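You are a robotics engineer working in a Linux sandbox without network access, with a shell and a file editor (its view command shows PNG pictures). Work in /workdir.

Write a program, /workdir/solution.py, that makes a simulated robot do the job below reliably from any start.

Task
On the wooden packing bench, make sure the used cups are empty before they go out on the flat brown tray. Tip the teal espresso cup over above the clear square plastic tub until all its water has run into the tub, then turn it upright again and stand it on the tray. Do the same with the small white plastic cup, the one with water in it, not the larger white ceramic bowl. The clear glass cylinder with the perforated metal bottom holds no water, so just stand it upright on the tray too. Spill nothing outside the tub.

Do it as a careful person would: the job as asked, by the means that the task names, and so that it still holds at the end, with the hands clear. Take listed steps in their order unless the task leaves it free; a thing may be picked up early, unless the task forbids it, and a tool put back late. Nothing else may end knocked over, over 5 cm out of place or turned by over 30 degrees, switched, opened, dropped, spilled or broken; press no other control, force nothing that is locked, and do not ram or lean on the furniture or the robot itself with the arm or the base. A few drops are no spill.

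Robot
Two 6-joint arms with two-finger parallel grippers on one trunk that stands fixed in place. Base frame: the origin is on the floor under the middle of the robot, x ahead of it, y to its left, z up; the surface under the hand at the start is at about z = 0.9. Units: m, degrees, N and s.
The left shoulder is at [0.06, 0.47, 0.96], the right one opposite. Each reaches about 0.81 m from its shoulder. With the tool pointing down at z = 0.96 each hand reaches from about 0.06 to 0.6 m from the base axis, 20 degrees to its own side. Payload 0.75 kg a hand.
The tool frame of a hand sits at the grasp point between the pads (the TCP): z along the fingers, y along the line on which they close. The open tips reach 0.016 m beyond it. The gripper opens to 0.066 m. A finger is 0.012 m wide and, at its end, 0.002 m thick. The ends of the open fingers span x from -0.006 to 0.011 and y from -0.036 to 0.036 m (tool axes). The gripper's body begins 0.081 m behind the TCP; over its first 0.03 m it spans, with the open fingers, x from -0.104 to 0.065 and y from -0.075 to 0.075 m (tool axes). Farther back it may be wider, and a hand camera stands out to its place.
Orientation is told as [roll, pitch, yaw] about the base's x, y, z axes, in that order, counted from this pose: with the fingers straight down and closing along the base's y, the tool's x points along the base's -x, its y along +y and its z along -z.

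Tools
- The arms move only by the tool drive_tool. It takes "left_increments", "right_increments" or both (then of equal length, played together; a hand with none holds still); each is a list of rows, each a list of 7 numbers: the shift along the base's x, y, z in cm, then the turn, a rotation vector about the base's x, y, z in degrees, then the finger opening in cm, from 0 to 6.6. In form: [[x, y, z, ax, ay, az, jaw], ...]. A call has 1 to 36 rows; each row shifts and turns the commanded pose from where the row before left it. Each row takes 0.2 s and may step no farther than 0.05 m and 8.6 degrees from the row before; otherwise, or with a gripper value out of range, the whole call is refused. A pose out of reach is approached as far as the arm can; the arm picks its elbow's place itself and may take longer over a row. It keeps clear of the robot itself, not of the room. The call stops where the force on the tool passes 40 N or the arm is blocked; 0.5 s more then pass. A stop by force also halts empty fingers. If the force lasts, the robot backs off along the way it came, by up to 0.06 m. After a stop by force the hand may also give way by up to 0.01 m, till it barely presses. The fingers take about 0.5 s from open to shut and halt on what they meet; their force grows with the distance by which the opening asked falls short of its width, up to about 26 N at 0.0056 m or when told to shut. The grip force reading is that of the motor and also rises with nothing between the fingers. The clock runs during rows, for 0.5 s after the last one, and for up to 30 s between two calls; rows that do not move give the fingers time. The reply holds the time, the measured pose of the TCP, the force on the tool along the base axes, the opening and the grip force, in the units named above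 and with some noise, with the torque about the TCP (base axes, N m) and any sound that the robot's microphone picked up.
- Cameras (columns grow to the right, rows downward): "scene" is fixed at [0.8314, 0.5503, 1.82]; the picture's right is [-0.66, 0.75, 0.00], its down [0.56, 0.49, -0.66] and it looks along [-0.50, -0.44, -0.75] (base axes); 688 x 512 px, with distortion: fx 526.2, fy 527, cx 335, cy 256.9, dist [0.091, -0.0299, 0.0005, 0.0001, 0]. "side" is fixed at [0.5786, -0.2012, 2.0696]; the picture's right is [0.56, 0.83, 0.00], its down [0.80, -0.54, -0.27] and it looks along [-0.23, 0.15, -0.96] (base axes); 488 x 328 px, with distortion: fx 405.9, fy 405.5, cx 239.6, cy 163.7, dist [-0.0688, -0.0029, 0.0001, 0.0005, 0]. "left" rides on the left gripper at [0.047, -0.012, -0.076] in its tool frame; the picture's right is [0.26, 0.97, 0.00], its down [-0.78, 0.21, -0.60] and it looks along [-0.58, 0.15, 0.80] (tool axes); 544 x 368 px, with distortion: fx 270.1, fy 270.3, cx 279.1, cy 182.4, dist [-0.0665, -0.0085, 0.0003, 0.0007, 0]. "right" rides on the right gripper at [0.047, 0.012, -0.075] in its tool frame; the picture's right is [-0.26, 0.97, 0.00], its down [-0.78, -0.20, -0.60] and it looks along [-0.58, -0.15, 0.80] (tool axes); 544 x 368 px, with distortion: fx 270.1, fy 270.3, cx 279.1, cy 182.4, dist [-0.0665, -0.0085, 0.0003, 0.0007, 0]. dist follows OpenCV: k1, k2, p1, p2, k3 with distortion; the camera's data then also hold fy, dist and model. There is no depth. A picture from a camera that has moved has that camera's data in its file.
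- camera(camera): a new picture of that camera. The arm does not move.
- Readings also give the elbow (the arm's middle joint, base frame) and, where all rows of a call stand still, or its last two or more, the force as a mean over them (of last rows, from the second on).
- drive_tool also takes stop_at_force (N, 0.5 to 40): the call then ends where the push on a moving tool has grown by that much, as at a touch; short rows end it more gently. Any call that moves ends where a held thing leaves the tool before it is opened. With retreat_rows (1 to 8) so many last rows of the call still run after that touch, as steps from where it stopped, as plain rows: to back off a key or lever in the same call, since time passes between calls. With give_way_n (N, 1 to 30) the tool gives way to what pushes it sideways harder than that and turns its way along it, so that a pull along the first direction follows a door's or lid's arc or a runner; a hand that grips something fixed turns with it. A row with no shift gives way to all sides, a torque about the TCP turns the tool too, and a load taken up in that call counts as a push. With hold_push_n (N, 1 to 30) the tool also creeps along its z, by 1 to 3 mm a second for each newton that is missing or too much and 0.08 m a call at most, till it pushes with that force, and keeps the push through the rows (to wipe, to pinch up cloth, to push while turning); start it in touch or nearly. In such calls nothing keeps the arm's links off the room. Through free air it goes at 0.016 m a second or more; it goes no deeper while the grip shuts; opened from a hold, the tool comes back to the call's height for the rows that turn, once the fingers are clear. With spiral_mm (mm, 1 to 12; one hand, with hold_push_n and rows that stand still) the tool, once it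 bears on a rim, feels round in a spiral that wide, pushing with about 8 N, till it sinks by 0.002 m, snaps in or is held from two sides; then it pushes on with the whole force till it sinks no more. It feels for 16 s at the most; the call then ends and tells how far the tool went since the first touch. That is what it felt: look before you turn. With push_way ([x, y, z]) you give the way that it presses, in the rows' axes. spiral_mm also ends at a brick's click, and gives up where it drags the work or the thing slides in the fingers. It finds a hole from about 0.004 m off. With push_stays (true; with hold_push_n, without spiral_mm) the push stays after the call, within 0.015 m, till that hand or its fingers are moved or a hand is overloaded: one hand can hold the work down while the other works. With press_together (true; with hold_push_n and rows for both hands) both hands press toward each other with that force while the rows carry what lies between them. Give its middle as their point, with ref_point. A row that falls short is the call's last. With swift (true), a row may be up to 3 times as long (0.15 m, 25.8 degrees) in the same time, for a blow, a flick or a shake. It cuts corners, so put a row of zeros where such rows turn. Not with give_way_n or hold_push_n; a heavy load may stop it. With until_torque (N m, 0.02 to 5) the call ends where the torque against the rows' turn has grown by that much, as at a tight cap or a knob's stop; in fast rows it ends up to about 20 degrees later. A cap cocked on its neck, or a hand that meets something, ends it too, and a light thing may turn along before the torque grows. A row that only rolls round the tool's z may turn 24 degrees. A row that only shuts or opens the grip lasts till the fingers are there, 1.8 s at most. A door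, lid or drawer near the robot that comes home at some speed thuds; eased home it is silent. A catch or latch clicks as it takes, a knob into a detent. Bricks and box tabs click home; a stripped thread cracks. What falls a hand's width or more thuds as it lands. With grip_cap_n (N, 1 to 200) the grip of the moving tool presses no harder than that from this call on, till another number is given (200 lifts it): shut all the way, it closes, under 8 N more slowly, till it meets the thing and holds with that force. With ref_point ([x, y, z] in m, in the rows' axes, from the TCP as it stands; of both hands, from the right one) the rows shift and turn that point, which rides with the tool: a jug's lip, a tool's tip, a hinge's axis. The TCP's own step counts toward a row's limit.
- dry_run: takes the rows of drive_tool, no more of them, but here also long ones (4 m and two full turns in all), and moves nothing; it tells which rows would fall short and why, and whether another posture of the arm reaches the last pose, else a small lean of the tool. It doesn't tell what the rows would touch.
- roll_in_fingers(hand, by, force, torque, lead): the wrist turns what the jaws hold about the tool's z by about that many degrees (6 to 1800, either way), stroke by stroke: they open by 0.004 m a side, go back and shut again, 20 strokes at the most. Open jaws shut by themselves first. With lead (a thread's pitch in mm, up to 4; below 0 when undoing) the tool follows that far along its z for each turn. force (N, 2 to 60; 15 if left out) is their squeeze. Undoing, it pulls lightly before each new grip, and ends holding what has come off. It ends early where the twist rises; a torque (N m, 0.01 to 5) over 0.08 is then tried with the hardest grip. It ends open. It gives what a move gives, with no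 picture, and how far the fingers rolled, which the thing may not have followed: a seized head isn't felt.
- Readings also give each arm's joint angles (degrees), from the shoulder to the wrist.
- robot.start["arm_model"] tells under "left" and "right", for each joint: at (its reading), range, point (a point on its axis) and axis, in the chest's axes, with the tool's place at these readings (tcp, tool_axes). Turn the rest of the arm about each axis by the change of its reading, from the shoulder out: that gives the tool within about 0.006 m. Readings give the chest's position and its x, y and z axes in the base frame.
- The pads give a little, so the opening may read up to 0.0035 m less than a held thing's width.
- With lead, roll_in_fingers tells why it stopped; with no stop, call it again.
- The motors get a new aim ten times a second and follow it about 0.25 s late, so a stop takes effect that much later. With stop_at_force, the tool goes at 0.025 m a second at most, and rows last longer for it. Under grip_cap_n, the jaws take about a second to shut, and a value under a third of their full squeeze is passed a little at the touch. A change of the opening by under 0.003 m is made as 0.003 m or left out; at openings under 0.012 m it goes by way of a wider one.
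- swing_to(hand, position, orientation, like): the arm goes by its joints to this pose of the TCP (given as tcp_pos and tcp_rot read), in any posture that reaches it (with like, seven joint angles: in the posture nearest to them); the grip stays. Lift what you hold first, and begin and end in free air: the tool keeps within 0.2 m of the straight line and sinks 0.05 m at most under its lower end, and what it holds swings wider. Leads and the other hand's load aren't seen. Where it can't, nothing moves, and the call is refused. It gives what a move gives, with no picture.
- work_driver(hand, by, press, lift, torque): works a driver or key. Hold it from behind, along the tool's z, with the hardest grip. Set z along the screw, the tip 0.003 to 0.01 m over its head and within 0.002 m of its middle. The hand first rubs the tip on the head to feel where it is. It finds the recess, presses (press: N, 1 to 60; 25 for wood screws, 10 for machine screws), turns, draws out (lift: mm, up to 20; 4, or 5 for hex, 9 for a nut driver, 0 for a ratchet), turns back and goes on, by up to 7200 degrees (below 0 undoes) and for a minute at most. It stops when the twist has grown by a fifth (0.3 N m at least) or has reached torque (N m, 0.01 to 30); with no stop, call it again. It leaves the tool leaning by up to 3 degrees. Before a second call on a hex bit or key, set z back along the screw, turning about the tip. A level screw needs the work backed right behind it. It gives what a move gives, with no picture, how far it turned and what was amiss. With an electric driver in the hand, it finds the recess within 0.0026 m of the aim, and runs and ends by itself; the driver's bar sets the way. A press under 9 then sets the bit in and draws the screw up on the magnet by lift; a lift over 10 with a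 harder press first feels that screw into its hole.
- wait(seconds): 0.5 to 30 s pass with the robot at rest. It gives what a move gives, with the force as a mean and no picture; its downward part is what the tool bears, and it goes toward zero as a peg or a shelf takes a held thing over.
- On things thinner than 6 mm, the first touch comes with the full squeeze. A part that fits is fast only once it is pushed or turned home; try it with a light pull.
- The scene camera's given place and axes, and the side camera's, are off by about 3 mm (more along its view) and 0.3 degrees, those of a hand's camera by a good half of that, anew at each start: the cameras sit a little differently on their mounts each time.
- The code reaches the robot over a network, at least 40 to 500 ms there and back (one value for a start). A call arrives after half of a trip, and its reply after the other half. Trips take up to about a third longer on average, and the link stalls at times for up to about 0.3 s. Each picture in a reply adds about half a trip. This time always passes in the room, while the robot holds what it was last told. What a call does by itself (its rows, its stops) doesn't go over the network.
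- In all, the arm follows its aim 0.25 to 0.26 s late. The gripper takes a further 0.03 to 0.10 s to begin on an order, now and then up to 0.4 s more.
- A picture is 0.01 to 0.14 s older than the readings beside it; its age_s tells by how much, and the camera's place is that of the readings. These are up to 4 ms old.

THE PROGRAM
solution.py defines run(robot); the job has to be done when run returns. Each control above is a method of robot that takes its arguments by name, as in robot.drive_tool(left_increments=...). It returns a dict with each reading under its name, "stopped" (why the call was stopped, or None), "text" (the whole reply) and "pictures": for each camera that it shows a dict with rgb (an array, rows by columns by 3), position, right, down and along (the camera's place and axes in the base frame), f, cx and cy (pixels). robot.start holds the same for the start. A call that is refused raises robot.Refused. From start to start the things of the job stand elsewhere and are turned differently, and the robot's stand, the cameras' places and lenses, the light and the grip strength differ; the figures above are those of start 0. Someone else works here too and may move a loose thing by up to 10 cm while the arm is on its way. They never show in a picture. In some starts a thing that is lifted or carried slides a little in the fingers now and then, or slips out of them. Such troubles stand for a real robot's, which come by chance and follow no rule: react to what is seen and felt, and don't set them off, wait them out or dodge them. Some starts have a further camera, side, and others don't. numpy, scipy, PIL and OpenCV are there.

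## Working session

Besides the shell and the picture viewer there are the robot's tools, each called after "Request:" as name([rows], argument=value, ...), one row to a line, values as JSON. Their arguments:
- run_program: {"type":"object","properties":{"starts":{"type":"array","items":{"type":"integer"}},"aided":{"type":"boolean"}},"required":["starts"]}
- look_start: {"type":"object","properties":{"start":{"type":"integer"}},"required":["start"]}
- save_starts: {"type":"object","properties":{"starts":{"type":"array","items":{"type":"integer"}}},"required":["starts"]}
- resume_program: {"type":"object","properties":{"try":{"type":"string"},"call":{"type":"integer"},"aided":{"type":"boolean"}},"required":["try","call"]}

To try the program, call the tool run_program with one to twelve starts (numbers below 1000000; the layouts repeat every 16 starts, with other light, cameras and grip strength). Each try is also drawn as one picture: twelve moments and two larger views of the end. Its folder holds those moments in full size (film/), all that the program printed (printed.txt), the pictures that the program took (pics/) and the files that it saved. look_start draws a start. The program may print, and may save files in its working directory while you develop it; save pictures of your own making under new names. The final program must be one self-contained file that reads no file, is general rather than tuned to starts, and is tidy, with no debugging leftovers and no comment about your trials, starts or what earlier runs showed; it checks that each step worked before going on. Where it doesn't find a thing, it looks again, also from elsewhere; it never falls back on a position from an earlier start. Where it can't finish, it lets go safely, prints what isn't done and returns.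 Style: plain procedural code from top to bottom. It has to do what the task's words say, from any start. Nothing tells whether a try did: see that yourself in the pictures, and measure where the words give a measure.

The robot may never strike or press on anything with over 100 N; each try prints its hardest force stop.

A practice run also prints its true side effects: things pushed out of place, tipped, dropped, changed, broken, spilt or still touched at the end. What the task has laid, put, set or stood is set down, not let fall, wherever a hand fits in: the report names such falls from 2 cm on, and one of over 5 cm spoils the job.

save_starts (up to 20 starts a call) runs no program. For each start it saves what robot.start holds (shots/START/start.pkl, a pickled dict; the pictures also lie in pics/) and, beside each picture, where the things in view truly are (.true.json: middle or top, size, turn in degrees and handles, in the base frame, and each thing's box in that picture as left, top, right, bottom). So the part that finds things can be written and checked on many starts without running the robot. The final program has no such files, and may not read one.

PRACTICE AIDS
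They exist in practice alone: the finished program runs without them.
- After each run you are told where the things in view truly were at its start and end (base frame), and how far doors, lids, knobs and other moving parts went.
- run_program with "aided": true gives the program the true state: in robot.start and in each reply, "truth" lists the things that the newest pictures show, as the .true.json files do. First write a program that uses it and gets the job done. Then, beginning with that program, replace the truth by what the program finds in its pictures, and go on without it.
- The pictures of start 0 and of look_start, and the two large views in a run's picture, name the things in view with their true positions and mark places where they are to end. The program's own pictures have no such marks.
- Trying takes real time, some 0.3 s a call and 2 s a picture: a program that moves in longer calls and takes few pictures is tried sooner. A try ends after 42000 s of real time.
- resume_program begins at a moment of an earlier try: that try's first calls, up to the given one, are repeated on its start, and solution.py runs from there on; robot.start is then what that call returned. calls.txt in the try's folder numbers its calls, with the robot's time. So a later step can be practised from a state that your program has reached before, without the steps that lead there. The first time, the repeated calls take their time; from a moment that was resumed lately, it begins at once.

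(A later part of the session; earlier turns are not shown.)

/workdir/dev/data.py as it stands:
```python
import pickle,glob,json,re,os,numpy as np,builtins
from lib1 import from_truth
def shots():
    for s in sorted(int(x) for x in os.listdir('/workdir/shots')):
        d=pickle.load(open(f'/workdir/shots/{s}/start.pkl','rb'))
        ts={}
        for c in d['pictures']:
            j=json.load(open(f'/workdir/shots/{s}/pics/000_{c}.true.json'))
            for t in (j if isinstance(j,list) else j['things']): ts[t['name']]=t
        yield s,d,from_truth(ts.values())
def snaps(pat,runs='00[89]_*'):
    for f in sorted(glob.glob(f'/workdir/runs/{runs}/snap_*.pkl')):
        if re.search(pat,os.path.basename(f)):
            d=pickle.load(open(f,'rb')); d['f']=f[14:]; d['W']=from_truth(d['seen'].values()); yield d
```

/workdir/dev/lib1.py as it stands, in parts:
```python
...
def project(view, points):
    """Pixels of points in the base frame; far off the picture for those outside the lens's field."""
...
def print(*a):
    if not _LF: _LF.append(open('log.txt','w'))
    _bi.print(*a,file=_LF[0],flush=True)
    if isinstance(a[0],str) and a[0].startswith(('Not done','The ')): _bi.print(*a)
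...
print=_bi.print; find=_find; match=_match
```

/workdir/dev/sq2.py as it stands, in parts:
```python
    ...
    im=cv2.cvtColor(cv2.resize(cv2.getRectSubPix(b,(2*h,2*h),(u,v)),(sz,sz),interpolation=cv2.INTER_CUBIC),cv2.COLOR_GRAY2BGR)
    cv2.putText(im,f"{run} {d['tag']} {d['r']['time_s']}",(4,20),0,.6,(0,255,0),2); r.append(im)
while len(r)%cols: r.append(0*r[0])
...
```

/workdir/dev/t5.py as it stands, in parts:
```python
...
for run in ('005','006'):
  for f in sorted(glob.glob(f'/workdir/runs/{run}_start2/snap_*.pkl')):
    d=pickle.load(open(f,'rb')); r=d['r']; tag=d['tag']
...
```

View /workdir/runs/022_start135/film.png

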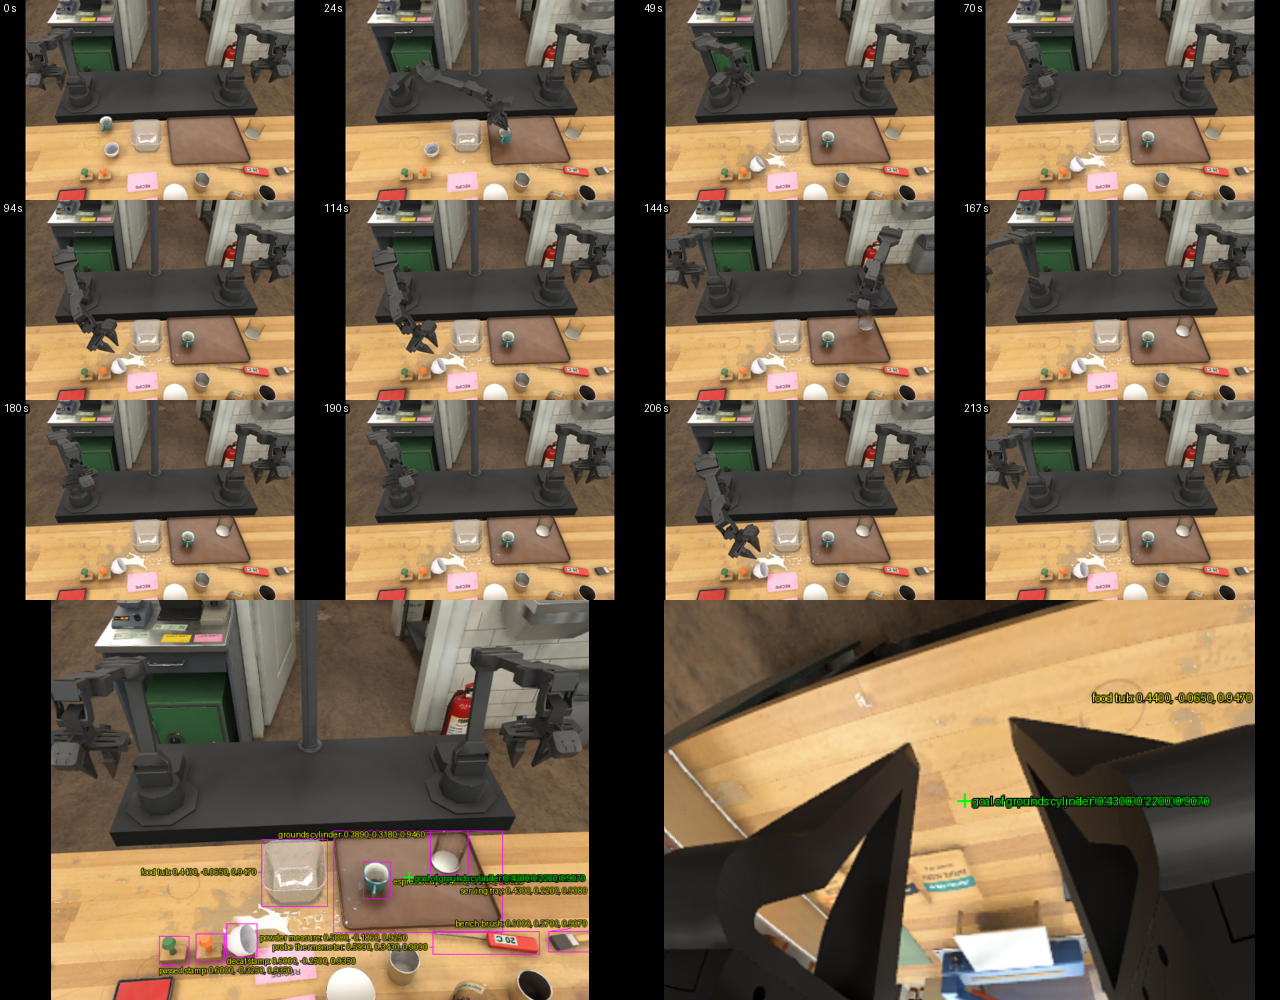

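```bash
cd /workdir/runs; cat 022_start160/log.txt | cut -c1-230 | head -42; echo; sed -n 1,52p 022_start164/log.txt | cut -c1-230
```

```text
side hidden
   find tray 1 0.21 top [2.77] (array([0.375, 0.165, 0.9  ]), 0) ('err', array([-5., -5.,  0.]), 0)
   find tub 1 0.21 top [2.45] (array([ 0.462, -0.111,  0.9  ]), 0) ('err', array([-1., -1.,  0.]), -90)
   find espresso cup 3 0.21 top [1.65 0.7  0.56] (array([ 0.282, -0.268,  0.956]), 100) ('err', array([-1., -0.,  0.]), 4)
   find white cup 3 0.21 top [1.53 0.57 1.11] (array([ 0.408, -0.348,  0.945]), 0) ('err', array([6., 2., 0.]), 29)
   find glass 3 0.21 top [1.82 1.85 0.39] (array([0.405, 0.528, 0.985]), 0) ('err', array([-5., -3.,  0.]), -100)
1 esp-closein rows10 t 5.0 right [0.2946, -0.2237, 1.0072] [-10.1, -30.3, -52.4] lag [-1. -4.  2.] F [-6.4, -12.2, -2.4] gap 0.034 [59.8, 9.7, 0.0, 93.6, -23.4, 98.4, 116.0]  
   find espresso cup hand 0.035 top [1.74] (array([ 0.29 , -0.265,  0.962]), 100) ('err', array([7., 2., 6.]), 4)
   find tub 1 0.13 top [2.43] (array([ 0.462, -0.111,  0.9  ]), 0) ('err', array([-1., -1.,  0.]), -90)
4 esp-closein rows9 t 9.3 right [0.3126, -0.2517, 0.9487] [-9.5, -30.3, -52.5] lag [-3.  1.  2.] F [1.2, 3.8, 7.7] gap 0.0078 [55.4, 10.4, 0.0, 104.3, -25.0, 85.8, 116.9]  
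      truth espresso cup [0.283, -0.252, 0.929] 96.0 5 [0.897, 0.961]
5 esp-pour rows24 t 15.1 right [0.4306, -0.1064, 1.0906] [-7.9, -29.8, 114.8] lag [-1. -1. -7.] F [-18.2, -10.6, -10.6] gap 0.0074 [34.2, 22.9, 0.0, 57.6, 27.7, 85.8, -77.2]  
      truth espresso cup [0.455, -0.109, 1.075] -93.0 7 [1.04, 1.109]
   find tub 1 0.13 top [1.99] (array([ 0.465, -0.111,  0.9  ]), 0) ('err', array([ 2., -1.,  0.]), -90)
7 esp-pour rows25 t 21.6 right [0.4533, -0.137, 1.0641] [42.5, 75.0, -132.9] lag [  3.   2. -15.] F [7.9, 10.2, -1.4] gap 0.0055 [58.4, 10.4, 0.0, 107.9, -97.2, 54.0, -73.2]  
      truth espresso cup [0.472, -0.118, 1.068] -123.0 94 [1.019, 1.117]
8 esp-stand rows29 t 28.3 right [0.4027, 0.0722, 0.9884] [-8.9, -29.2, 70.6] lag [ 1. -3. -7.] F [-14.1, -24.1, -7.4] gap 0.0055 [58.6, 40.8, 0.0, 46.8, -3.3, 62.2, -8.9]  
      truth espresso cup [0.423, 0.055, 0.967] -129.0 14 [0.928, 1.006]
   find tray 1 0.13 top [2.39] (array([0.375, 0.165, 0.9  ]), 0) ('err', array([-5., -5.,  0.]), 0)
10 esp-stand-setdown-withdraw rows14 t 32.8 right [0.392, 0.0586, 1.0137] [-8.7, -27.1, 70.2] lag [  5.   2. -32.] F [8.5, 11.2, -3.5] gap 0.0338 [59.0, 38.0, 0.0, 46.3, -3.7, 67.6, -8.6]  
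      truth espresso cup [0.427, 0.064, 0.932] -119.0 0 [0.904, 0.96]
   find espresso cup hand 0.035 top [1.83] (array([0.436, 0.073, 0.962]), -120) ('err', array([ 2., -3.,  2.]), -1)
12 whi-closein rows11 t 36.5 right [0.3707, -0.3205, 0.9892] [-1.0, -28.8, 8.6] lag [-1.  0. -6.] F [11.5, 8.8, 1.9] gap 0.0338 [32.9, -16.3, 0.0, 125.9, -17.5, 45.5, 34.0]  
   find white cup hand 0.035 top [1.34] (array([ 0.403, -0.35 ,  0.948]), 0) ('err', array([ 1., -0.,  3.]), 29)
   find tub 1 0.13 top [2.37] (array([ 0.465, -0.111,  0.9  ]), 0) ('err', array([ 2., -1.,  0.]), -90)
15 whi-closein rows9 t 41.4 right [0.3999, -0.3182, 0.9396] [-0.1, -30.4, 7.9] lag [-2.  1.  4.] F [-3.5, 0.0, 5.3] gap 0.0055 [30.0, -7.7, 0.0, 128.5, -21.0, 32.5, 37.2]  
      truth white cup [0.401, -0.346, 0.923] -30.0 1 [0.899, 0.947]
16 whi-pour rows12 t 44.8 right [0.4566, -0.081, 1.0844] [-0.5, -30.0, 20.3] lag [-0. -0. -4.] F [-13.7, -17.2, -10.2] gap 0.0055 [49.7, 22.6, 0.0, 59.0, -15.3, 72.5, 30.7]  
      truth white cup [0.464, -0.106, 1.067] -17.0 2 [1.043, 1.091]
   find tub 1 0.13 top [2.12] (array([ 0.465, -0.111,  0.9  ]), 0) ('err', array([ 2., -1.,  0.]), -90)
18 whi-pour rows24 t 51.0 right [0.4954, -0.1137, 1.0824] [81.4, 57.2, -1.9] lag [-0.  1. -1.] F [0.0, 1.0, 4.7] gap 0.0055 [19.2, 28.7, 0.0, 80.0, 90.0, 75.4, 39.3]  
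      truth white cup [0.473, -0.109, 1.08] 115.0 110 [1.042, 1.119]
19 whi-stand rows29 t 57.7 right [0.2863, 0.0778, 0.9855] [-0.2, -30.0, 64.3] lag [ 0. -1.  1.] F [1.8, 2.2, 5.9] gap 0.0055 [68.3, 28.5, 0.0, 68.6, -2.7, 53.1, 5.0]  
      truth white cup [0.31, 0.065, 0.968] 27.0 1 [0.944, 0.991]
   find tray 1 0.13 top [2.37] (array([0.375, 0.165, 0.9  ]), 0) ('err', array([-5., -5.,  0.]), 0)
21 whi-stand-setdown-withdraw rows14 t 62.2 right [0.2792, 0.0589, 1.0051] [-0.3, -27.6, 64.6] lag [  3.   1. -29.] F [0.4, 2.6, -7.8] gap 0.0336 [68.2, 25.1, 0.0, 69.5, -2.2, 57.9, 4.3]  
      truth white cup [0.308, 0.066, 0.927] 33.0 0 [0.904, 0.949]
   find white cup hand 0.035 top [1.25] (array([0.31 , 0.065, 0.951]), 57) ('err', array([ 2., -1.,  2.]), 24)
23 gla-gohome rows14 t 66.5 right [0.2983, -0.4675, 1.16] [0.0, -0.1, 0.5] lag [-2.  3.  1.] F [-9.1, 1.9, -10.1] gap 0.0336 [0.6, -19.9, 0.0, 90.9, 0.0, 108.8, 0.1]  
24 gla-closein rows6 t 68.6 left [0.3956, 0.4895, 1.0485] [0.0, -10.2, 7.3] lag [-3. -3.  5.] F [2.0, -1.2, 7.4] gap 0.0421 [-2.9, -10.9, 0.0, 105.0, -0.8, 75.8, 4.5]  
      truth glass [0.386, 0.469, 0.942] 94.0 0 [0.9, 0.985]
   find glass hand 0.035 top [0.86] None 

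   find tray 2 0.21 top [2.44 2.38] (array([0.485, 0.015, 0.9  ]), 0) ('err', array([ 5., -5.,  0.]), 0)
   find tub 2 0.21 top [2.07 2.44] (array([ 0.553, -0.277,  0.9  ]), 5) ('err', array([ 3., -3.,  0.]), 1)
   find espresso cup 4 0.21 top [1.87 1.81 0.46 2.04] (array([ 0.402, -0.468,  0.956]), 165) ('err', array([-6., -3.,  0.]), 3)
   find white cup 4 0.21 top [1.5  1.43 0.52 1.31] (array([ 0.58 , -0.489,  0.945]), 0) ('err', array([ 5., -1.,  0.]), -25)
   find glass 4 0.21 top [1.77 1.68 0.36 0.77] (array([0.499, 0.272, 0.985]), 0) ('err', array([ 3., -3.,  0.]), -43)
1 esp-closein rows6 t 5.0 right [0.3764, -0.5045, 1.0143] [8.4, -22.2, -3.3] lag [-1.  2.  4.] F [0.8, 2.5, 7.4] gap 0.0339 [-13.8, -19.7, 0.0, 122.3, 14.4, 58.0, -17.8]  
   find espresso cup hand 0.035 top [1.78] (array([ 0.397, -0.458,  0.947]), 165) ('err', array([-11.,   7.,  -9.]), 3)
   find tub 2 0.13 top [2.05 2.44] (array([ 0.553, -0.277,  0.9  ]), 5) ('err', array([ 3., -3., -0.]), 1)
5 esp-closein rows10 t 9.8 right [0.4, -0.4845, 0.9362] [9.0, -22.5, -3.4] lag [0. 2. 3.] F [0.5, -0.1, 9.1] gap 0.0054 [-8.9, -10.3, 0.0, 129.7, 17.2, 40.4, -18.4]  
      truth espresso cup [0.387, -0.463, 0.93] 176.0 10 [0.893, 0.967]
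6 esp-pour rows12 t 13.1 right [0.5406, -0.3061, 1.09] [7.3, -22.0, -53.6] lag [-1.  0. -6.] F [-19.2, -10.5, -11.0] gap 0.0051 [26.6, 22.9, 0.0, 55.5, -20.1, 90.0, 76.6]  
      truth espresso cup [0.55, -0.271, 1.081] 129.0 9 [1.047, 1.116]
   find tub 2 0.13 top [1.79 1.92] (array([ 0.554, -0.277,  0.9  ]), 5) ('err', array([ 4., -3.,  0.]), 1)
9 esp-pour rows24 t 19.8 right [0.5233, -0.2903, 1.0724] [-76.8, 79.9, -164.2] lag [-3.  1. -7.] F [-17.7, 3.0, -0.6] gap 0.0051 [-2.4, 28.7, 0.0, 83.7, 85.9, 94.0, 77.2]  
      truth espresso cup [0.554, -0.285, 1.083] -60.0 107 [1.028, 1.138]
10 esp-stand rows31 t 26.9 right [0.4294, -0.0315, 0.9786] [7.8, -21.4, 7.3] lag [-0. -5. -3.] F [-2.8, -5.9, 1.3] gap 0.0042 [53.2, 30.6, 0.0, 64.3, -10.5, 64.8, 47.2]  
      truth espresso cup [0.405, 0.005, 0.972] -173.0 12 [0.933, 1.01]
   find tray 2 0.13 top [2.2  2.32] (array([0.48 , 0.015, 0.9  ]), 0) ('err', array([ 0., -5.,  0.]), 0)
13 esp-stand-setdown-withdraw rows14 t 31.7 right [0.415, -0.036, 1.0074] [6.1, -20.2, 7.9] lag [  1.  -0. -28.] F [0.9, 0.7, -7.3] gap 0.0342 [54.3, 28.9, 0.0, 61.1, -10.5, 71.8, 46.9]  
      truth espresso cup [0.409, 0.012, 0.932] 177.0 0 [0.904, 0.96]
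   find espresso cup hand 0.035 top [1.75] (array([ 0.424, -0.005,  0.953]), 176) ('err', array([  2., -16.,  -7.]), -1)
15 whi-closein rows14 t 36.0 right [0.5449, -0.5174, 0.9958] [0.2, -30.3, 0.2] lag [-3.  2.  0.] F [2.4, 1.0, 6.6] gap 0.0342 [-7.2, 7.6, 0.0, 98.1, 5.6, 44.5, -10.5]  
   find white cup hand 0.035 top [1.15] (array([ 0.563, -0.486,  0.936]), 0) ('err', array([-12.,   2.,  -9.]), -25)
   find tub 2 0.13 top [2.09 2.47] (array([ 0.553, -0.276,  0.9  ]), 5) ('err', array([ 3., -2.,  0.]), 1)
19 whi-closein rows9 t 40.6 right [0.5652, -0.5149, 0.929] [0.6, -30.9, -0.8] lag [-0.  2.  4.] F [3.1, 0.3, 9.2] gap 0.0057 [-6.4, 15.3, 0.0, 101.1, 6.4, 33.1, -10.2]  
      truth white cup [0.57, -0.491, 0.927] 32.0 19 [0.894, 0.96]
20 whi-pour rows11 t 43.7 right [0.5768, -0.299, 1.082] [0.5, -29.9, 46.2] lag [-1. -4. -6.] F [-19.6, -4.0, -8.9] gap 0.0048 [12.3, 20.7, 0.0, 62.5, 17.4, 72.4, -35.8]  
      truth white cup [0.561, -0.274, 1.075] 81.0 19 [1.04, 1.111]
   find tub 2 0.13 top [1.77 1.86] (array([ 0.554, -0.277,  0.9  ]), 5) ('err', array([ 4., -3.,  0.]), 1)
23 whi-pour rows25 t 50.5 right [0.5511, -0.2442, 1.0761] [-81.0, 57.5, 92.3] lag [ 2.  1. -7.] F [7.1, 4.1, 1.7] gap 0.0048 [39.8, 12.0, 0.0, 107.6, -111.2, 49.3, -22.3]  
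      truth white cup [0.549, -0.263, 1.048] -42.0 93 [1.014, 1.082]
24 whi-stand rows29 t 57.2 right [0.4845, -0.1192, 0.9727] [-0.4, -30.0, -2.7] lag [-2. -0. -2.] F [-0.6, -0.6, 4.9] gap 0.0045 [47.7, 26.7, 0.0, 74.0, -26.2, 62.1, 59.4]  
      truth white cup [0.484, -0.08, 0.962] 32.0 20 [0.927, 0.997]
   find tray 2 0.13 top [1.87 2.17] (array([0.48 , 0.015, 0.9  ]), 0) ('err', array([ 0., -5.,  0.]), 0)
27 whi-stand-setdown-withdraw rows14 t 62.1 right [0.4639, -0.1181, 0.9982] [-2.5, -28.7, -2.2] lag [ -0.  -1. -25.] F [1.0, -1.0, -8.0] gap 0.0336 [49.7, 24.7, 0.0, 72.0, -25.7, 68.9, 58.8]  
      truth espresso cup [0.412, 0.015, 0.932] 177.0 0 [0.904, 0.96]
      truth tray [0.483, 0.023, 0.908] 90.0 0 [0.9, 0.916]
      truth white cup [0.471, -0.095, 0.929] -12.0 61 [0.882, 0.977]
   find white cup hand 0.035 top [0.58] None 
   find white cup 3 0.13 top [0.69 0.76 0.56] None 
31 whi-stand-setdown-search rows17 t 67.9 right [0.3092, -0.5975, 1.1312] [0.8, -0.7, 44.7] lag [-1.  2.  1.] F [-8.9, 5.7, -10.6] gap 0.0336 [-27.7, -13.3, 0.0, 90.8, 0.9, 103.1, -72.3]  
   find white cup 3 0.13 top [0.7  0.79 0.64] None 
35 whi-stand-setdown-search rows11 t 72.4 right [0.3285, -0.3344, 1.1284] [0.2, 0.2, 34.9] lag [-2. -4. -2.] F [-9.6, -5.8, -8.4] gap 0.0336 [26.7, -9.7, 0.0, 87.7, 0.1, 102.3, -8.2]  
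   find white cup 3 0.13 top [0.7  0.79 0.59] None 
39 whi-stand-setdown-search rows15 t 77.8 right [0.3299, -0.2498, 1.1293] [-0.6, -0.7, -44.7] lag [-0.  0. -1.] F [-10.1, -9.4, -9.1] gap 0.0336 [39.6, -0.2, 0.0, 77.0, -0.7, 103.8, 84.1]  
   find white cup 3 0.13 top [0.7  0.79 0.69] None 
   find white cup 3 0.13 top [0.7  0.79 0.69] None 
43 whi-search rows16 t 83.4 right [0.3092, -0.5974, 1.1295] [1.0, -0.3, 44.8] lag [-1.  3. -0.] F [-8.3, 4.6, -8.8] gap 0.0336 [-27.4, -13.2, 0.0, 90.9, 0.5, 103.1, -72.1]  
   find white cup 3 0.13 top [0.7  0.79 0.59] None 
47 whi-search rows11 t 87.9 right [0.3294, -0.3318, 1.1302] [0.1, 0.2, 34.9] lag [-1. -2.  0.] F [-10.2, -6.2, -9.5] gap 0.0336 [27.1, -9.2, 0.0, 86.9, 0.1, 102.6, -7.9]  
   find white cup 3 0.13 top [0.7  0.79 0.55] None 
51 whi-search rows15 t 93.2 right [0.3274, -0.2503, 1.1291] [-0.8, -0.5, -45.0] lag [-3. -0. -1.] F [-8.5, -9.3, -8.9] gap 0.0336 [39.8, -0.6, 0.0, 77.4, -0.6, 103.9, 84.5]  
```

```bash
cd /workdir/runs; ls 022_start160 022_start160/film 022_start160/pics | head -90; cat ../dev/dr.py; cat ../dev/sp.py
```

```text
022_start160:
calls.txt
film
film.png
log.txt
moves.pkl
pics
printed.txt
snap_002_right_esp-closein.pkl
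snap_003_scene_esp-closein.pkl
snap_006_scene_esp-pour.pkl
snap_009_scene_esp-stand.pkl
snap_011_right_esp-stand-setdown.pkl
snap_013_right_whi-closein.pkl
snap_014_scene_whi-closein.pkl
snap_017_scene_whi-pour.pkl
snap_020_scene_whi-stand.pkl
snap_022_right_whi-stand-setdown.pkl
snap_025_left_gla-closein.pkl
snap_026_scene_gla-closein-search.pkl
snap_028_left_gla-closein.pkl
snap_031_scene_gla-stand.pkl
snap_033_left_gla-stand-setdown.pkl
snap_035_scene_checktray.pkl
solution.py

022_start160/film:
00_0s.png
01_6s.png
02_15s.png
03_28s.png
04_37s.png
05_45s.png
06_45s.png
07_58s.png
08_67s.png
09_76s.png
10_87s.png
11_87s.png

022_start160/pics:
000_left.json
000_left.png
000_right.json
000_right.png
000_scene.json
000_scene.png
000_side.json
000_side.png
002_right.json
002_right.png
004_scene.json
004_scene.png
008_scene.json
008_scene.png
013_scene.json
013_scene.png
015_right.json
015_right.png
018_right.json
018_right.png
019_scene.json
019_scene.png
023_scene.json
023_scene.png
028_scene.json
028_scene.png
030_right.json
030_right.png
034_left.json
034_left.png
035_scene.json
035_scene.png
037_left.json
037_left.png
041_scene.json
041_scene.png
043_left.json
043_left.png
046_scene.json
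046_scene.png
# date the droplets round the tub
from data import *
from lib1 import *
import sys
def lg(im): return np.log(im.astype('f4')+8)[...,1:].mean(-1)
hp=lambda g:cv2.GaussianBlur(g,(0,0),.8)-cv2.GaussianBlur(g,(0,0),4)
ims=[]
for R in sorted(glob.glob(f'/workdir/runs/{sys.argv[1]}')):
  for cam in('scene',):
    S=list(snaps(f'_{cam}_',os.path.basename(R)))
    a=lg(cv2.imread(f'{R}/pics/000_{cam}.png')); G=[lg(d['pic']['rgb'][...,::-1]) for d in S]
    free=lambda g:~ndimage.binary_dilation(np.abs(cv2.GaussianBlur(g-a,(0,0),2.5))>.45,iterations=9)
    F=[free(g) for g in G]; D=[hp(g)-hp(a) for g in G]
    v=S[-1]['pic']; W=S[-1]['W']; W0=S[0]['W']
    ok=np.zeros(a.shape,'u1'); P=lambda p:np.stack(project(v,p),-1).round().astype('i4')
    c=W['tub'][:3,3]; pts=c+circle(.25,0,48); pts[:,0]=np.maximum(pts[:,0],W['tray'][0,3]-.13); cv2.fillPoly(ok,[P(pts)],1)
    cv2.fillConvexPoly(ok,cv2.convexHull(P(np.vstack([c+circle(.085),c+circle(.105,.095)]))),0)
    cv2.fillConvexPoly(ok,P(apply(W['tray'],np.array([[1,1,0],[1,-1,0],[-1,-1,0],[-1,1,0]])*[.155,.2,0])),0)
    for w in (W,W0):
        for n in VESSELS:
            if n in w: cv2.fillConvexPoly(ok,cv2.convexHull(P(np.vstack([w[n][:3,3]+circle(.07),w[n][:3,3]+circle(.06,-.05)]))),0)
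    ok=(ok>0)&F[-1]; sd=1.48*np.median(abs(D[-1][ok])); th=max(4*sd,.022)
    Df=(D[-1]+D[-2])/2; m=ok&(abs(Df)>th)
    dist=np.linalg.norm(c-v['position']); area=(dist/v['f']*1e3)**2/abs((c-v['position'])[2]/dist)
    out=[]; first=np.full(a.shape,len(S)-1)
    for k in range(len(S)-1,-1,-1):
        has=(D[k]*np.sign(Df)>.5*abs(Df))&F[k]; 
        if k==len(S)-1: alive=m.copy()
        alive&=has|~F[k]; first[alive&has]=k
    print(os.path.basename(R),'sd %.3f total mm2 %.0f'%(sd,m.sum()*area),' '.join(f"{d['tag']}@{d['r']['time_s']:.0f}:{(m&(first<=k)).sum()*area:.0f}" for k,d in enumerate(S) if True))
# start vs end pictures round the tub
from data import *
from lib1 import *
import sys
rows=[]
for run in sys.argv[2:]:
    R=glob.glob(f'/workdir/runs/{sys.argv[1]}_start{run}')[0]; r=[]
    for cam in('scene','side'):
        d=pickle.load(open(glob.glob(f'{R}/snap_*_{cam}_final.pkl')[0],'rb')); W=from_truth(d['seen'].values())
        a=cv2.imread(glob.glob(f'{R}/pics/000_{cam}.png')[0]); b=d['pic']['rgb'][...,::-1]
        u,v=[int(x) for x in project(d['pic'],W['tub'][:3,3]+[0,0,.03])]; h=110 if cam=='scene' else 90
        for im in (b,cv2.absdiff(cv2.GaussianBlur(a,(0,0),.6),cv2.GaussianBlur(np.ascontiguousarray(b),(0,0),.6)).clip(0,50)*5):
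            r.append(cv2.resize(cv2.getRectSubPix(np.ascontiguousarray(im),(2*h,2*h),(u,v)),(400,400),interpolation=cv2.INTER_CUBIC))
    r=np.hstack(r); cv2.putText(r,run,(4,20),0,.7,(0,255,0),2); rows.append(r)
cv2.imwrite('m1.png',np.vstack(rows))
```

View /workdir/runs/022_start160/film.png

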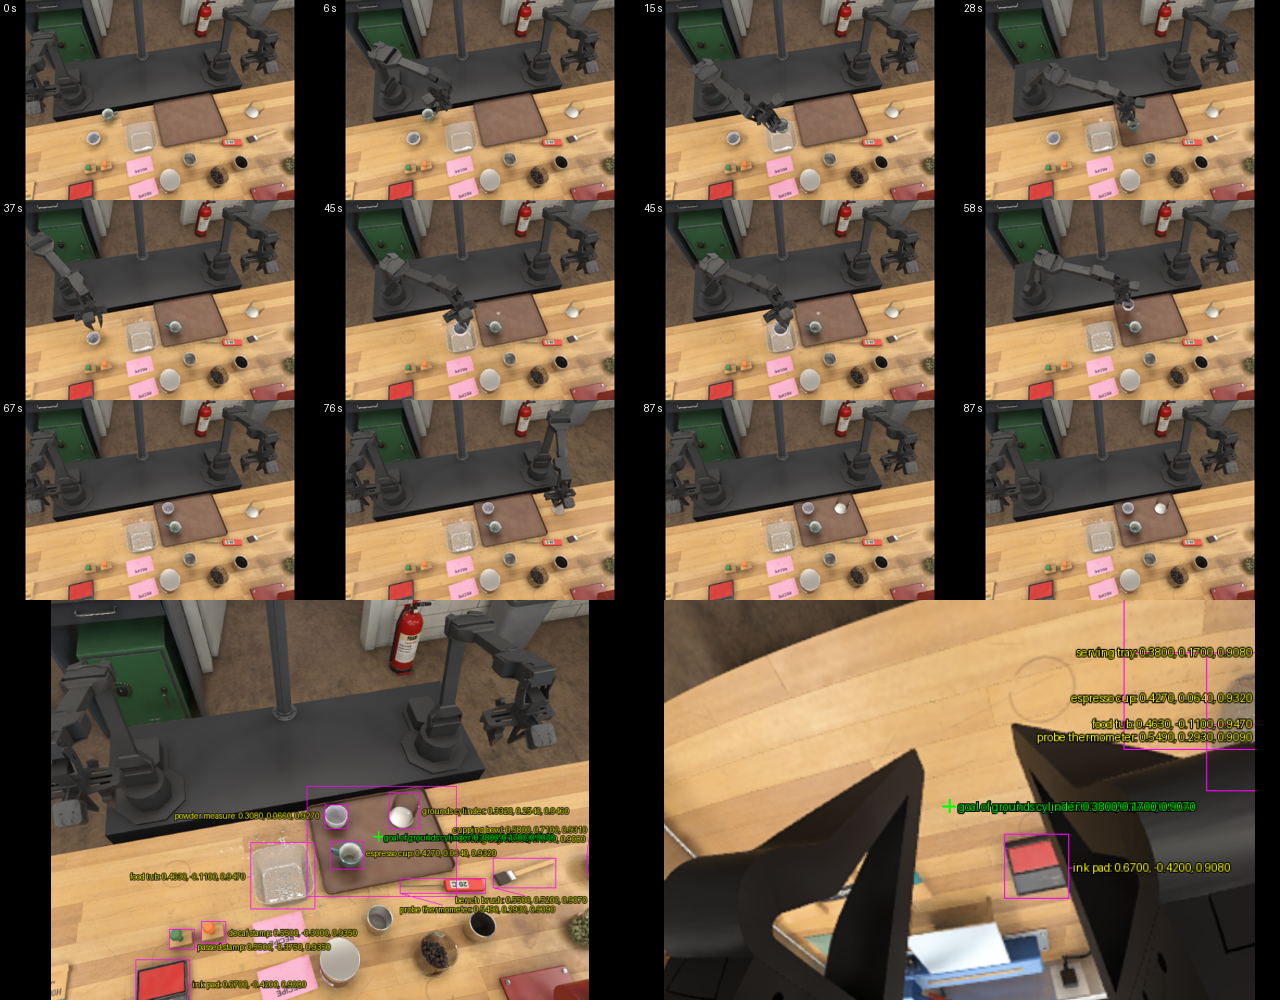

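```bash
cd /workdir/dev; python3 dr.py '022*'; cat > z1.py <<'EOF'
# enlarged scene pictures round the tub through a run
from data import *
from lib1 import *
import sys
rows=[]
for run in sys.argv[1:]:
    R=glob.glob(f'/workdir/runs/{run}')[0]; r=[]
    S=list(snaps('_scene_',os.path.basename(R))); a=cv2.imread(f'{R}/pics/000_scene.png')
    u,v=[int(x) for x in project(S[0]['pic'],S[0]['W']['tub'][:3,3]+[0,0,.03])]; h=100
    pick=[d for d in S if d['tag'] in('esp-stand','whi-closein','whi-stand','gla-stand')][:4]
    for d in pick:
        b=np.ascontiguousarray(d['pic']['rgb'][...,::-1])
        ims=[cv2.resize(cv2.getRectSubPix(im,(2*h,2*h),(u,v)),(400,400),interpolation=cv2.INTER_CUBIC) for im in (b,cv2.absdiff(cv2.GaussianBlur(a,(0,0),.6),cv2.GaussianBlur(b,(0,0),.6)).clip(0,50)*5)]
        cv2.putText(ims[0],f"{d['tag']} {d['r']['time_s']}",(4,20),0,.6,(0,255,0),2); r.append(np.vstack(ims))
    rows.append(np.hstack(r))
cv2.imwrite('m1.png',np.vstack(rows))
EOF
python3 z1.py 022_start160
```

```text
022_start12 sd 0.008 total mm2 446 esp-closein@6:5 esp-pour@16:5 esp-stand@28:147 whi-closein@37:283 whi-pour@45:299 whi-stand@58:359 gla-closein-search@75:441 gla-stand@87:446 checktray@96:446
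022_start135 sd 0.009 total mm2 7941 esp-closein@6:14 esp-pour@12:19 esp-stand@24:75 whi-closein@31:93 whi-search@38:1026 whi-search@42:1334 whi-search@45:1358 whi-search@48:1376 whi-closein-search@53:1404 whi-closein-search@57:1409 whi-closein-search@60:1423 whi-closein-search@63:1498 whi-closein-search@67:1512 whi-closein-search@70:1526 whi-closein@74:1694 whi-closein-search@78:2174 whi-closein-search@82:2174 whi-closein-search@85:2197 whi-closein-search@89:2230 whi-closein-search@94:2253 whi-closein-search@98:2267 whi-closein-search@101:2384 whi-closein-search@104:2454 whi-closein-search@108:2580 whi-closein-search@111:2580 whi-closein-search@114:2589 whi-closein-search@118:2589 whi-closein-search@121:2613 whi-closein-search@124:2631 whi-closein-search@127:2636 whi-closein-search@131:2636 whi-closein-search@134:2711 gla-stand@144:2715 checktray@150:2813 whi-closein-search@153:2823 whi-closein-search@157:2823 whi-closein-search@160:2832 whi-closein-search@163:2865 whi-closein-search@167:2893 whi-closein-search@170:2911 whi-closein-search@173:2967 whi-closein-search@177:3998 whi-closein-search@180:4096 whi-closein-search@183:4129 whi-closein-search@187:4176 whi-closein-search@190:4180 whi-closein@193:4264 whi-closein-search@198:4428 whi-closein-search@203:4432 whi-closein-search@206:4568 whi-closein-search@210:4582 checktray@213:7941
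022_start141 sd 0.010 total mm2 252 esp-closein@4:0 esp-pour@11:0 esp-stand@24:97 whi-closein@32:117 whi-pour@38:218 whi-stand@48:218 gla-stand@62:252 checktray@69:252
022_start160 sd 0.008 total mm2 1738 esp-closein@5:38 esp-pour@15:53 esp-stand@28:407 whi-closein@36:546 whi-pour@45:685 whi-stand@58:1145 gla-closein-search@69:1504 gla-stand@79:1734 checktray@87:1738
022_start161 sd 0.004 total mm2 832 esp-closein@6:0 esp-pour@14:10 esp-stand@28:92 whi-closein@37:92 whi-pour@46:730 whi-stand@59:812 gla-stand@78:832 checktray@87:832
022_start162 sd 0.008 total mm2 416 esp-closein@6:0 esp-pour@13:8 esp-stand@25:17 whi-closein@32:21 whi-pour@40:116 whi-stand@52:191 gla-stand@68:399 checktray@76:416
022_start163 sd 0.003 total mm2 892 esp-closein@5:0 esp-pour@13:0 esp-stand@26:0 whi-closein@34:17 whi-pour@41:884 whi-stand@52:892 gla-stand@68:892 checktray@75:892
022_start164 sd 0.010 total mm2 1469 esp-closein@5:0 esp-pour@13:21 esp-stand@27:35 whi-closein@36:35 whi-pour@44:50 whi-stand@57:277 whi-stand-setdown-search@62:809 whi-stand-setdown-search@68:887 whi-stand-setdown-search@72:887 whi-stand-setdown-search@78:887 whi-search@83:887 whi-search@88:887 whi-search@93:944 gla-stand@106:944 checktray@115:1029 whi-closein-search@119:1036 whi-closein-search@125:1043 whi-closein-search@129:1086 whi-closein-search@134:1086 whi-closein-search@138:1086 whi-closein-search@144:1086 whi-closein-search@149:1086 whi-closein-search@154:1093 whi-closein-search@160:1093 whi-closein-search@166:1093 whi-closein-search@170:1093 whi-closein-search@175:1093 whi-closein-search@179:1093 whi-closein-search@185:1093 whi-closein-search@190:1093 whi-closein-search@195:1114 whi-closein-search@200:1136 whi-closein-search@206:1157 whi-closein-search@210:1164 whi-closein-search@216:1207 whi-closein-search@222:1271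 whi-closein-search@228:1313 whi-closein-search@233:1363 whi-closein-search@238:1370 whi-closein-search@244:1370 whi-closein-search@250:1384 whi-closein-search@254:1384 whi-closein-search@260:1384 whi-closein-search@263:1384 whi-closein-search@269:1398 whi-closein-search@274:1413 whi-closein-search@279:1469 checktray@283:1469
022_start167 sd 0.006 total mm2 616 esp-closein@6:0 esp-pour@13:155 esp-stand@25:155 whi-closein@33:231 whi-pour@40:315 whi-stand@52:408 gla-stand@68:616 checktray@75:616
022_start169 sd 0.004 total mm2 970 esp-closein@4:0 esp-pour@10:9 esp-stand@23:140 whi-closein@30:166 whi-pour@36:690 whi-stand@48:751 gla-stand@63:970 checktray@69:970
022_start171 sd 0.004 total mm2 1714 esp-closein@6:3 esp-pour@16:126 esp-stand@28:517 whi-closein@35:616 whi-pour@42:809 whi-stand@54:1188 gla-stand@69:1571 checktray@76:1714
022_start175 sd 0.005 total mm2 2935 esp-closein@5:105 esp-pour@12:153 esp-stand@24:535 whi-closein@31:993 whi-pour@38:1210 whi-stand@50:1826 gla-stand@64:2368 checktray@71:2935
```

View /workdir/dev/m1.png

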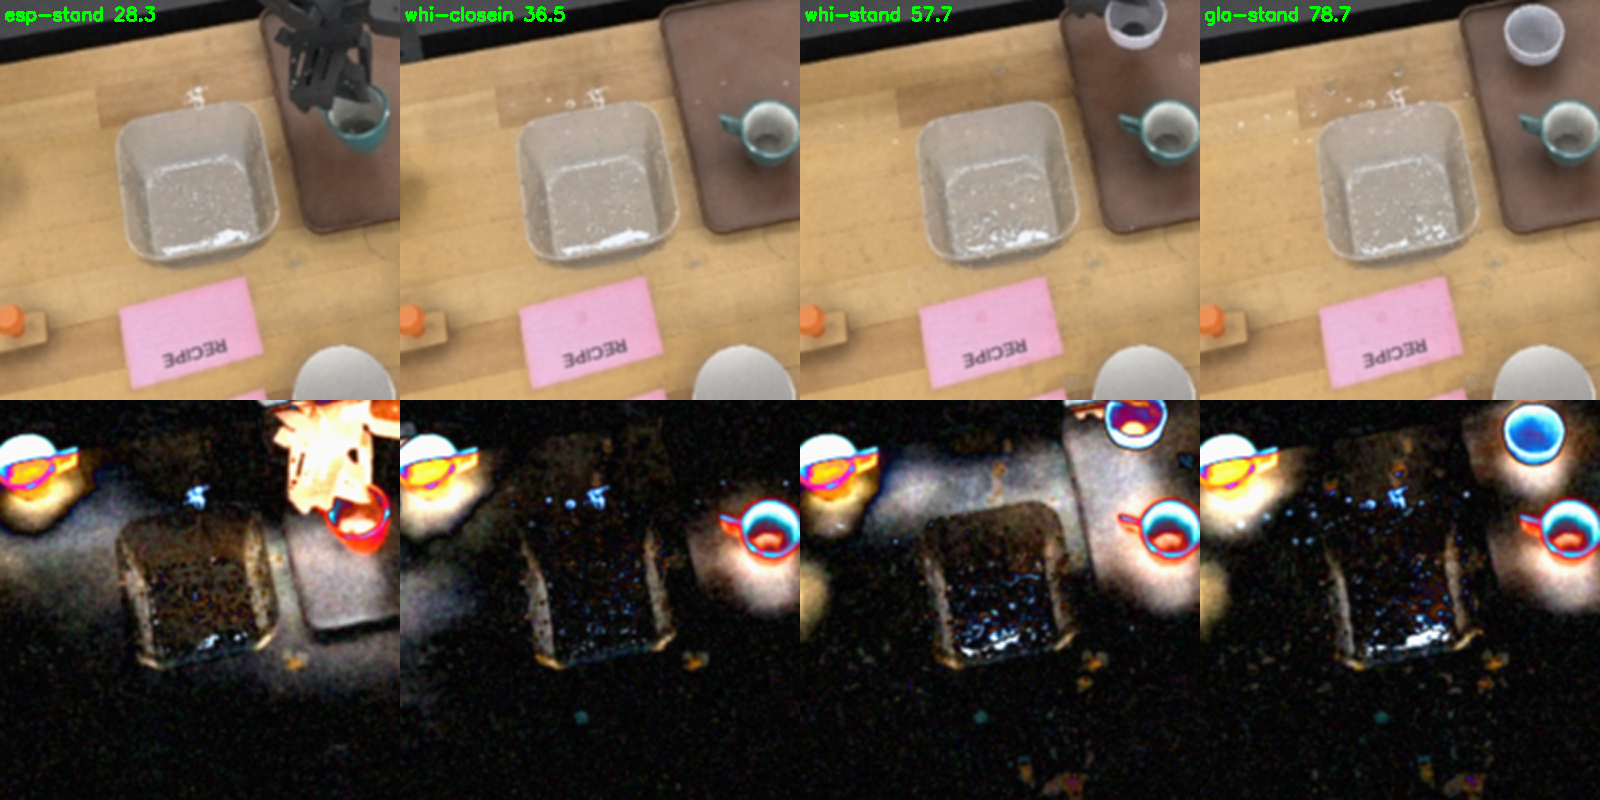

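```bash
cd /workdir/dev; for b in 014 016 017 022; do python3 dr.py "$b*" 2>/dev/null | awk '{printf "%s sd%s %s | ", $1,$3,$6} END {print ""}'; done; ls ../runs | tr '\n' ' '; cat exp_hold.py; cat ov.py; cat data.py
```

```text
014_start100 sd0.008 916 | 014_start101 sd0.006 733 | 014_start102 sd0.005 1705 | 014_start103 sd0.006 2240 | 014_start104 sd0.009 357 | 014_start105 sd0.006 1177 | 014_start106 sd0.005 3557 | 014_start107 sd0.003 833 | 014_start96 sd0.005 1597 | 014_start97 sd0.004 1328 | 014_start98 sd0.004 614 | 014_start99 sd0.010 125 | 
016_start10 sd0.003 992 | 016_start112 sd0.003 1571 | 016_start113 sd0.003 706 | 016_start12 sd0.008 489 | 016_start124 sd0.006 938 | 016_start125 sd0.004 1216 | 016_start126 sd0.007 1474 | 016_start127 sd0.008 1969 | 016_start18 sd0.003 907 | 016_start23 sd0.004 11675 | 016_start6 sd0.005 1397 | 016_start7 sd0.005 1332 | 
017_start113 sd0.003 844 | 017_start130 sd0.003 1392 | 017_start131 sd0.010 587 | 017_start133 sd0.004 2730 | 017_start135 sd0.006 1776 | 017_start136 sd0.003 6387 | 017_start139 sd0.006 1548 | 017_start141 sd0.010 189 | 017_start142 sd0.006 1072 | 017_start143 sd0.005 4789 | 017_start144 sd0.007 1080 | 017_start23 sd0.004 1228 | 
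022_start12 sd0.008 446 | 022_start135 sd0.009 7941 | 022_start141 sd0.010 252 | 022_start160 sd0.008 1738 | 022_start161 sd0.004 832 | 022_start162 sd0.008 416 | 022_start163 sd0.003 892 | 022_start164 sd0.010 1469 | 022_start167 sd0.006 616 | 022_start169 sd0.004 970 | 022_start171 sd0.004 1714 | 022_start175 sd0.005 2935 | 
003_start0 004_start2 005_start2 006_start2 007_start7 008_start1 008_start14 008_start4 008_start9 009_start10 009_start11 009_start12 009_start13 009_start15 009_start16 009_start18 009_start23 009_start3 009_start5 009_start6 009_start8 010_start10 012_start0 012_start1 012_start10 012_start11 012_start12 012_start18 012_start2 012_start23 012_start3 012_start4 012_start8 012_start9 013_start0 013_start1 013_start10 013_start12 013_start18 013_start23 013_start3 013_start9 014_start100 014_start101 014_start102 014_start103 014_start104 014_start105 014_start106 014_start107 014_start96 014_start97 014_start98 014_start99 015_start108 015_start109 015_start110 015_start111 016_start10 016_start112 016_start113 016_start12 016_start124 016_start125 016_start126 016_start127 016_start18 016_start23 016_start6 016_start7 017_start113 017_start130 017_start131 017_start133 017_start135 017_start136 017_start139 017_start141 017_start142 017_start143 017_start144 017_start23 018_start135 019_start135 020_start135 021_start135 022_start12 022_start135 022_start141 022_start160 022_start161 022_start162 022_start163 022_start164 022_start167 022_start169 022_start171 022_start175 
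def run(robot):
    job = dict(robot=robot, reading=robot.start, rows=[], jaw=dict.fromkeys(SHOULDER, 0.066), grip=None, things={}, full=[], stood=[],views={},fixed=['scene'])
    job["home"] = {hand: tool_pose(job, hand) for hand in SHOULDER}; job["aim"] = dict(job["home"])
    job['reading']=robot.camera(camera='scene'); job['things']=from_truth(job['reading']['truth']); job['reading']=robot.start
    VESSELS[NAME].update(slants=(SLANT,),depth=DEPTH); global SQUARE; SQUARE=.015; globals()["holding"]=lambda job,hand: .0008<finger_gap(job,hand)<.016
    _bi.print(pick_up(job,NAME)); h=job['grip']['hand']
    def show():
        r=job['reading']; T=tool_pose(job,h); t=[t for t in r.get('truth') or [] if NAMES.get(t['name'])==NAME]
        _bi.print(r['time_s'],(T[:3,3]*1e3).round(),r[h+'_finger_gap'],r[h+'_gripper_force'],[(((np.array(q['centre'])-T[:3,3])*1e3).round().tolist(),q['yaw'],q['tilt']) for q in t],r['stopped'] or '')
    show(); robot.camera(camera=h)
    for step in STEPS:
        queue(job,h,np.array([[*step,0,0,0]])); ok=play(job,h); show()
        if not ok: break
    robot.camera(camera=h)
from lib1 import *
import glob,json,sys
from PIL import Image
from scipy.optimize import minimize
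CAM=dict(position=np.array([.047,.012,-.075]),right=[-.26,.97,0],down=[-.78,-.2,-.6],along=[-.58,-.15,.8],f=270.1,fy=270.3,cx=279.1,cy=182.4,dist=[-.0665,-.0085,.0003,.0007,0])
def cupin(side,sl,dep,p=(0,0,0,0)):
    VESSELS['espresso cup'].update(slants=(sl,),depth=dep); return shift(p[0],p[1])@np.linalg.inv(pinch('espresso cup',side,sl,0.))@turn(0,p[2])@turn(1,p[3])
ims=[]
for R,sl,side in(('018',44,1),('019',30,-1),('020',10,-1),('021',30,-1)):
    fs=sorted(glob.glob(f'/workdir/runs/{R}_start135/pics/*right.png')); fs=fs[:1]+fs[2:3] if R=='018' else fs[-2:]
    for f in fs:
        im=cv2.resize(cv2.imread(f),None,fx=2,fy=2,interpolation=cv2.INTER_CUBIC)
        for dep,col in((-.005,(255,0,0)),(.005,(0,255,0)),(.015,(0,0,255))):
            for x,y in zip(*project(CAM,apply(cupin(side,sl,dep),circle(.029,0,60)))): cv2.circle(im,(int(2*x),int(2*y)),2,col,-1)
        ims.append(im[60:560,440:1040] if side<0 else im[60:560,100:700])
cv2.imwrite('m1.png',np.vstack([np.hstack([ims[0],ims[2],ims[4]]),np.hstack([ims[6],ims[7],ims[5]])]))
import pickle,glob,json,re,os,numpy as np,builtins
from lib1 import from_truth
def shots():
    for s in sorted(int(x) for x in os.listdir('/workdir/shots')):
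        d=pickle.load(open(f'/workdir/shots/{s}/start.pkl','rb'))
        ts={}
        for c in d['pictures']:
            j=json.load(open(f'/workdir/shots/{s}/pics/000_{c}.true.json'))
            for t in (j if isinstance(j,list) else j['things']): ts[t['name']]=t
        yield s,d,from_truth(ts.values())
def snaps(pat,runs='00[89]_*'):
    for f in sorted(glob.glob(f'/workdir/runs/{runs}/snap_*.pkl')):
        if re.search(pat,os.path.basename(f)):
            d=pickle.load(open(f,'rb')); d['f']=f[14:]; d['W']=from_truth(d['seen'].values()); yield d
```

```bash
cd /workdir/dev; python3 - <<'EOF'
import glob,cv2,numpy as np
ims=[]
for R in('018','019','020','021'):
    fs=sorted(glob.glob(f'/workdir/runs/{R}_start135/pics/*right.png')); print(R,[f[-13:] for f in fs])
    ims.append([cv2.imread(f) for f in fs[-2:]])
cv2.imwrite('m1.png',np.vstack([np.hstack([ims[0][0],ims[1][0],ims[2][0]]),np.hstack([ims[3][0],ims[3][1],ims[2][1]])]))
EOF
```

```text
018 ['007_right.png', '010_right.png', '015_right.png', '020_right.png']
019 ['005_right.png', '008_right.png', '020_right.png']
020 ['005_right.png', '008_right.png', '035_right.png']
021 ['005_right.png', '008_right.png', '023_right.png']
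```

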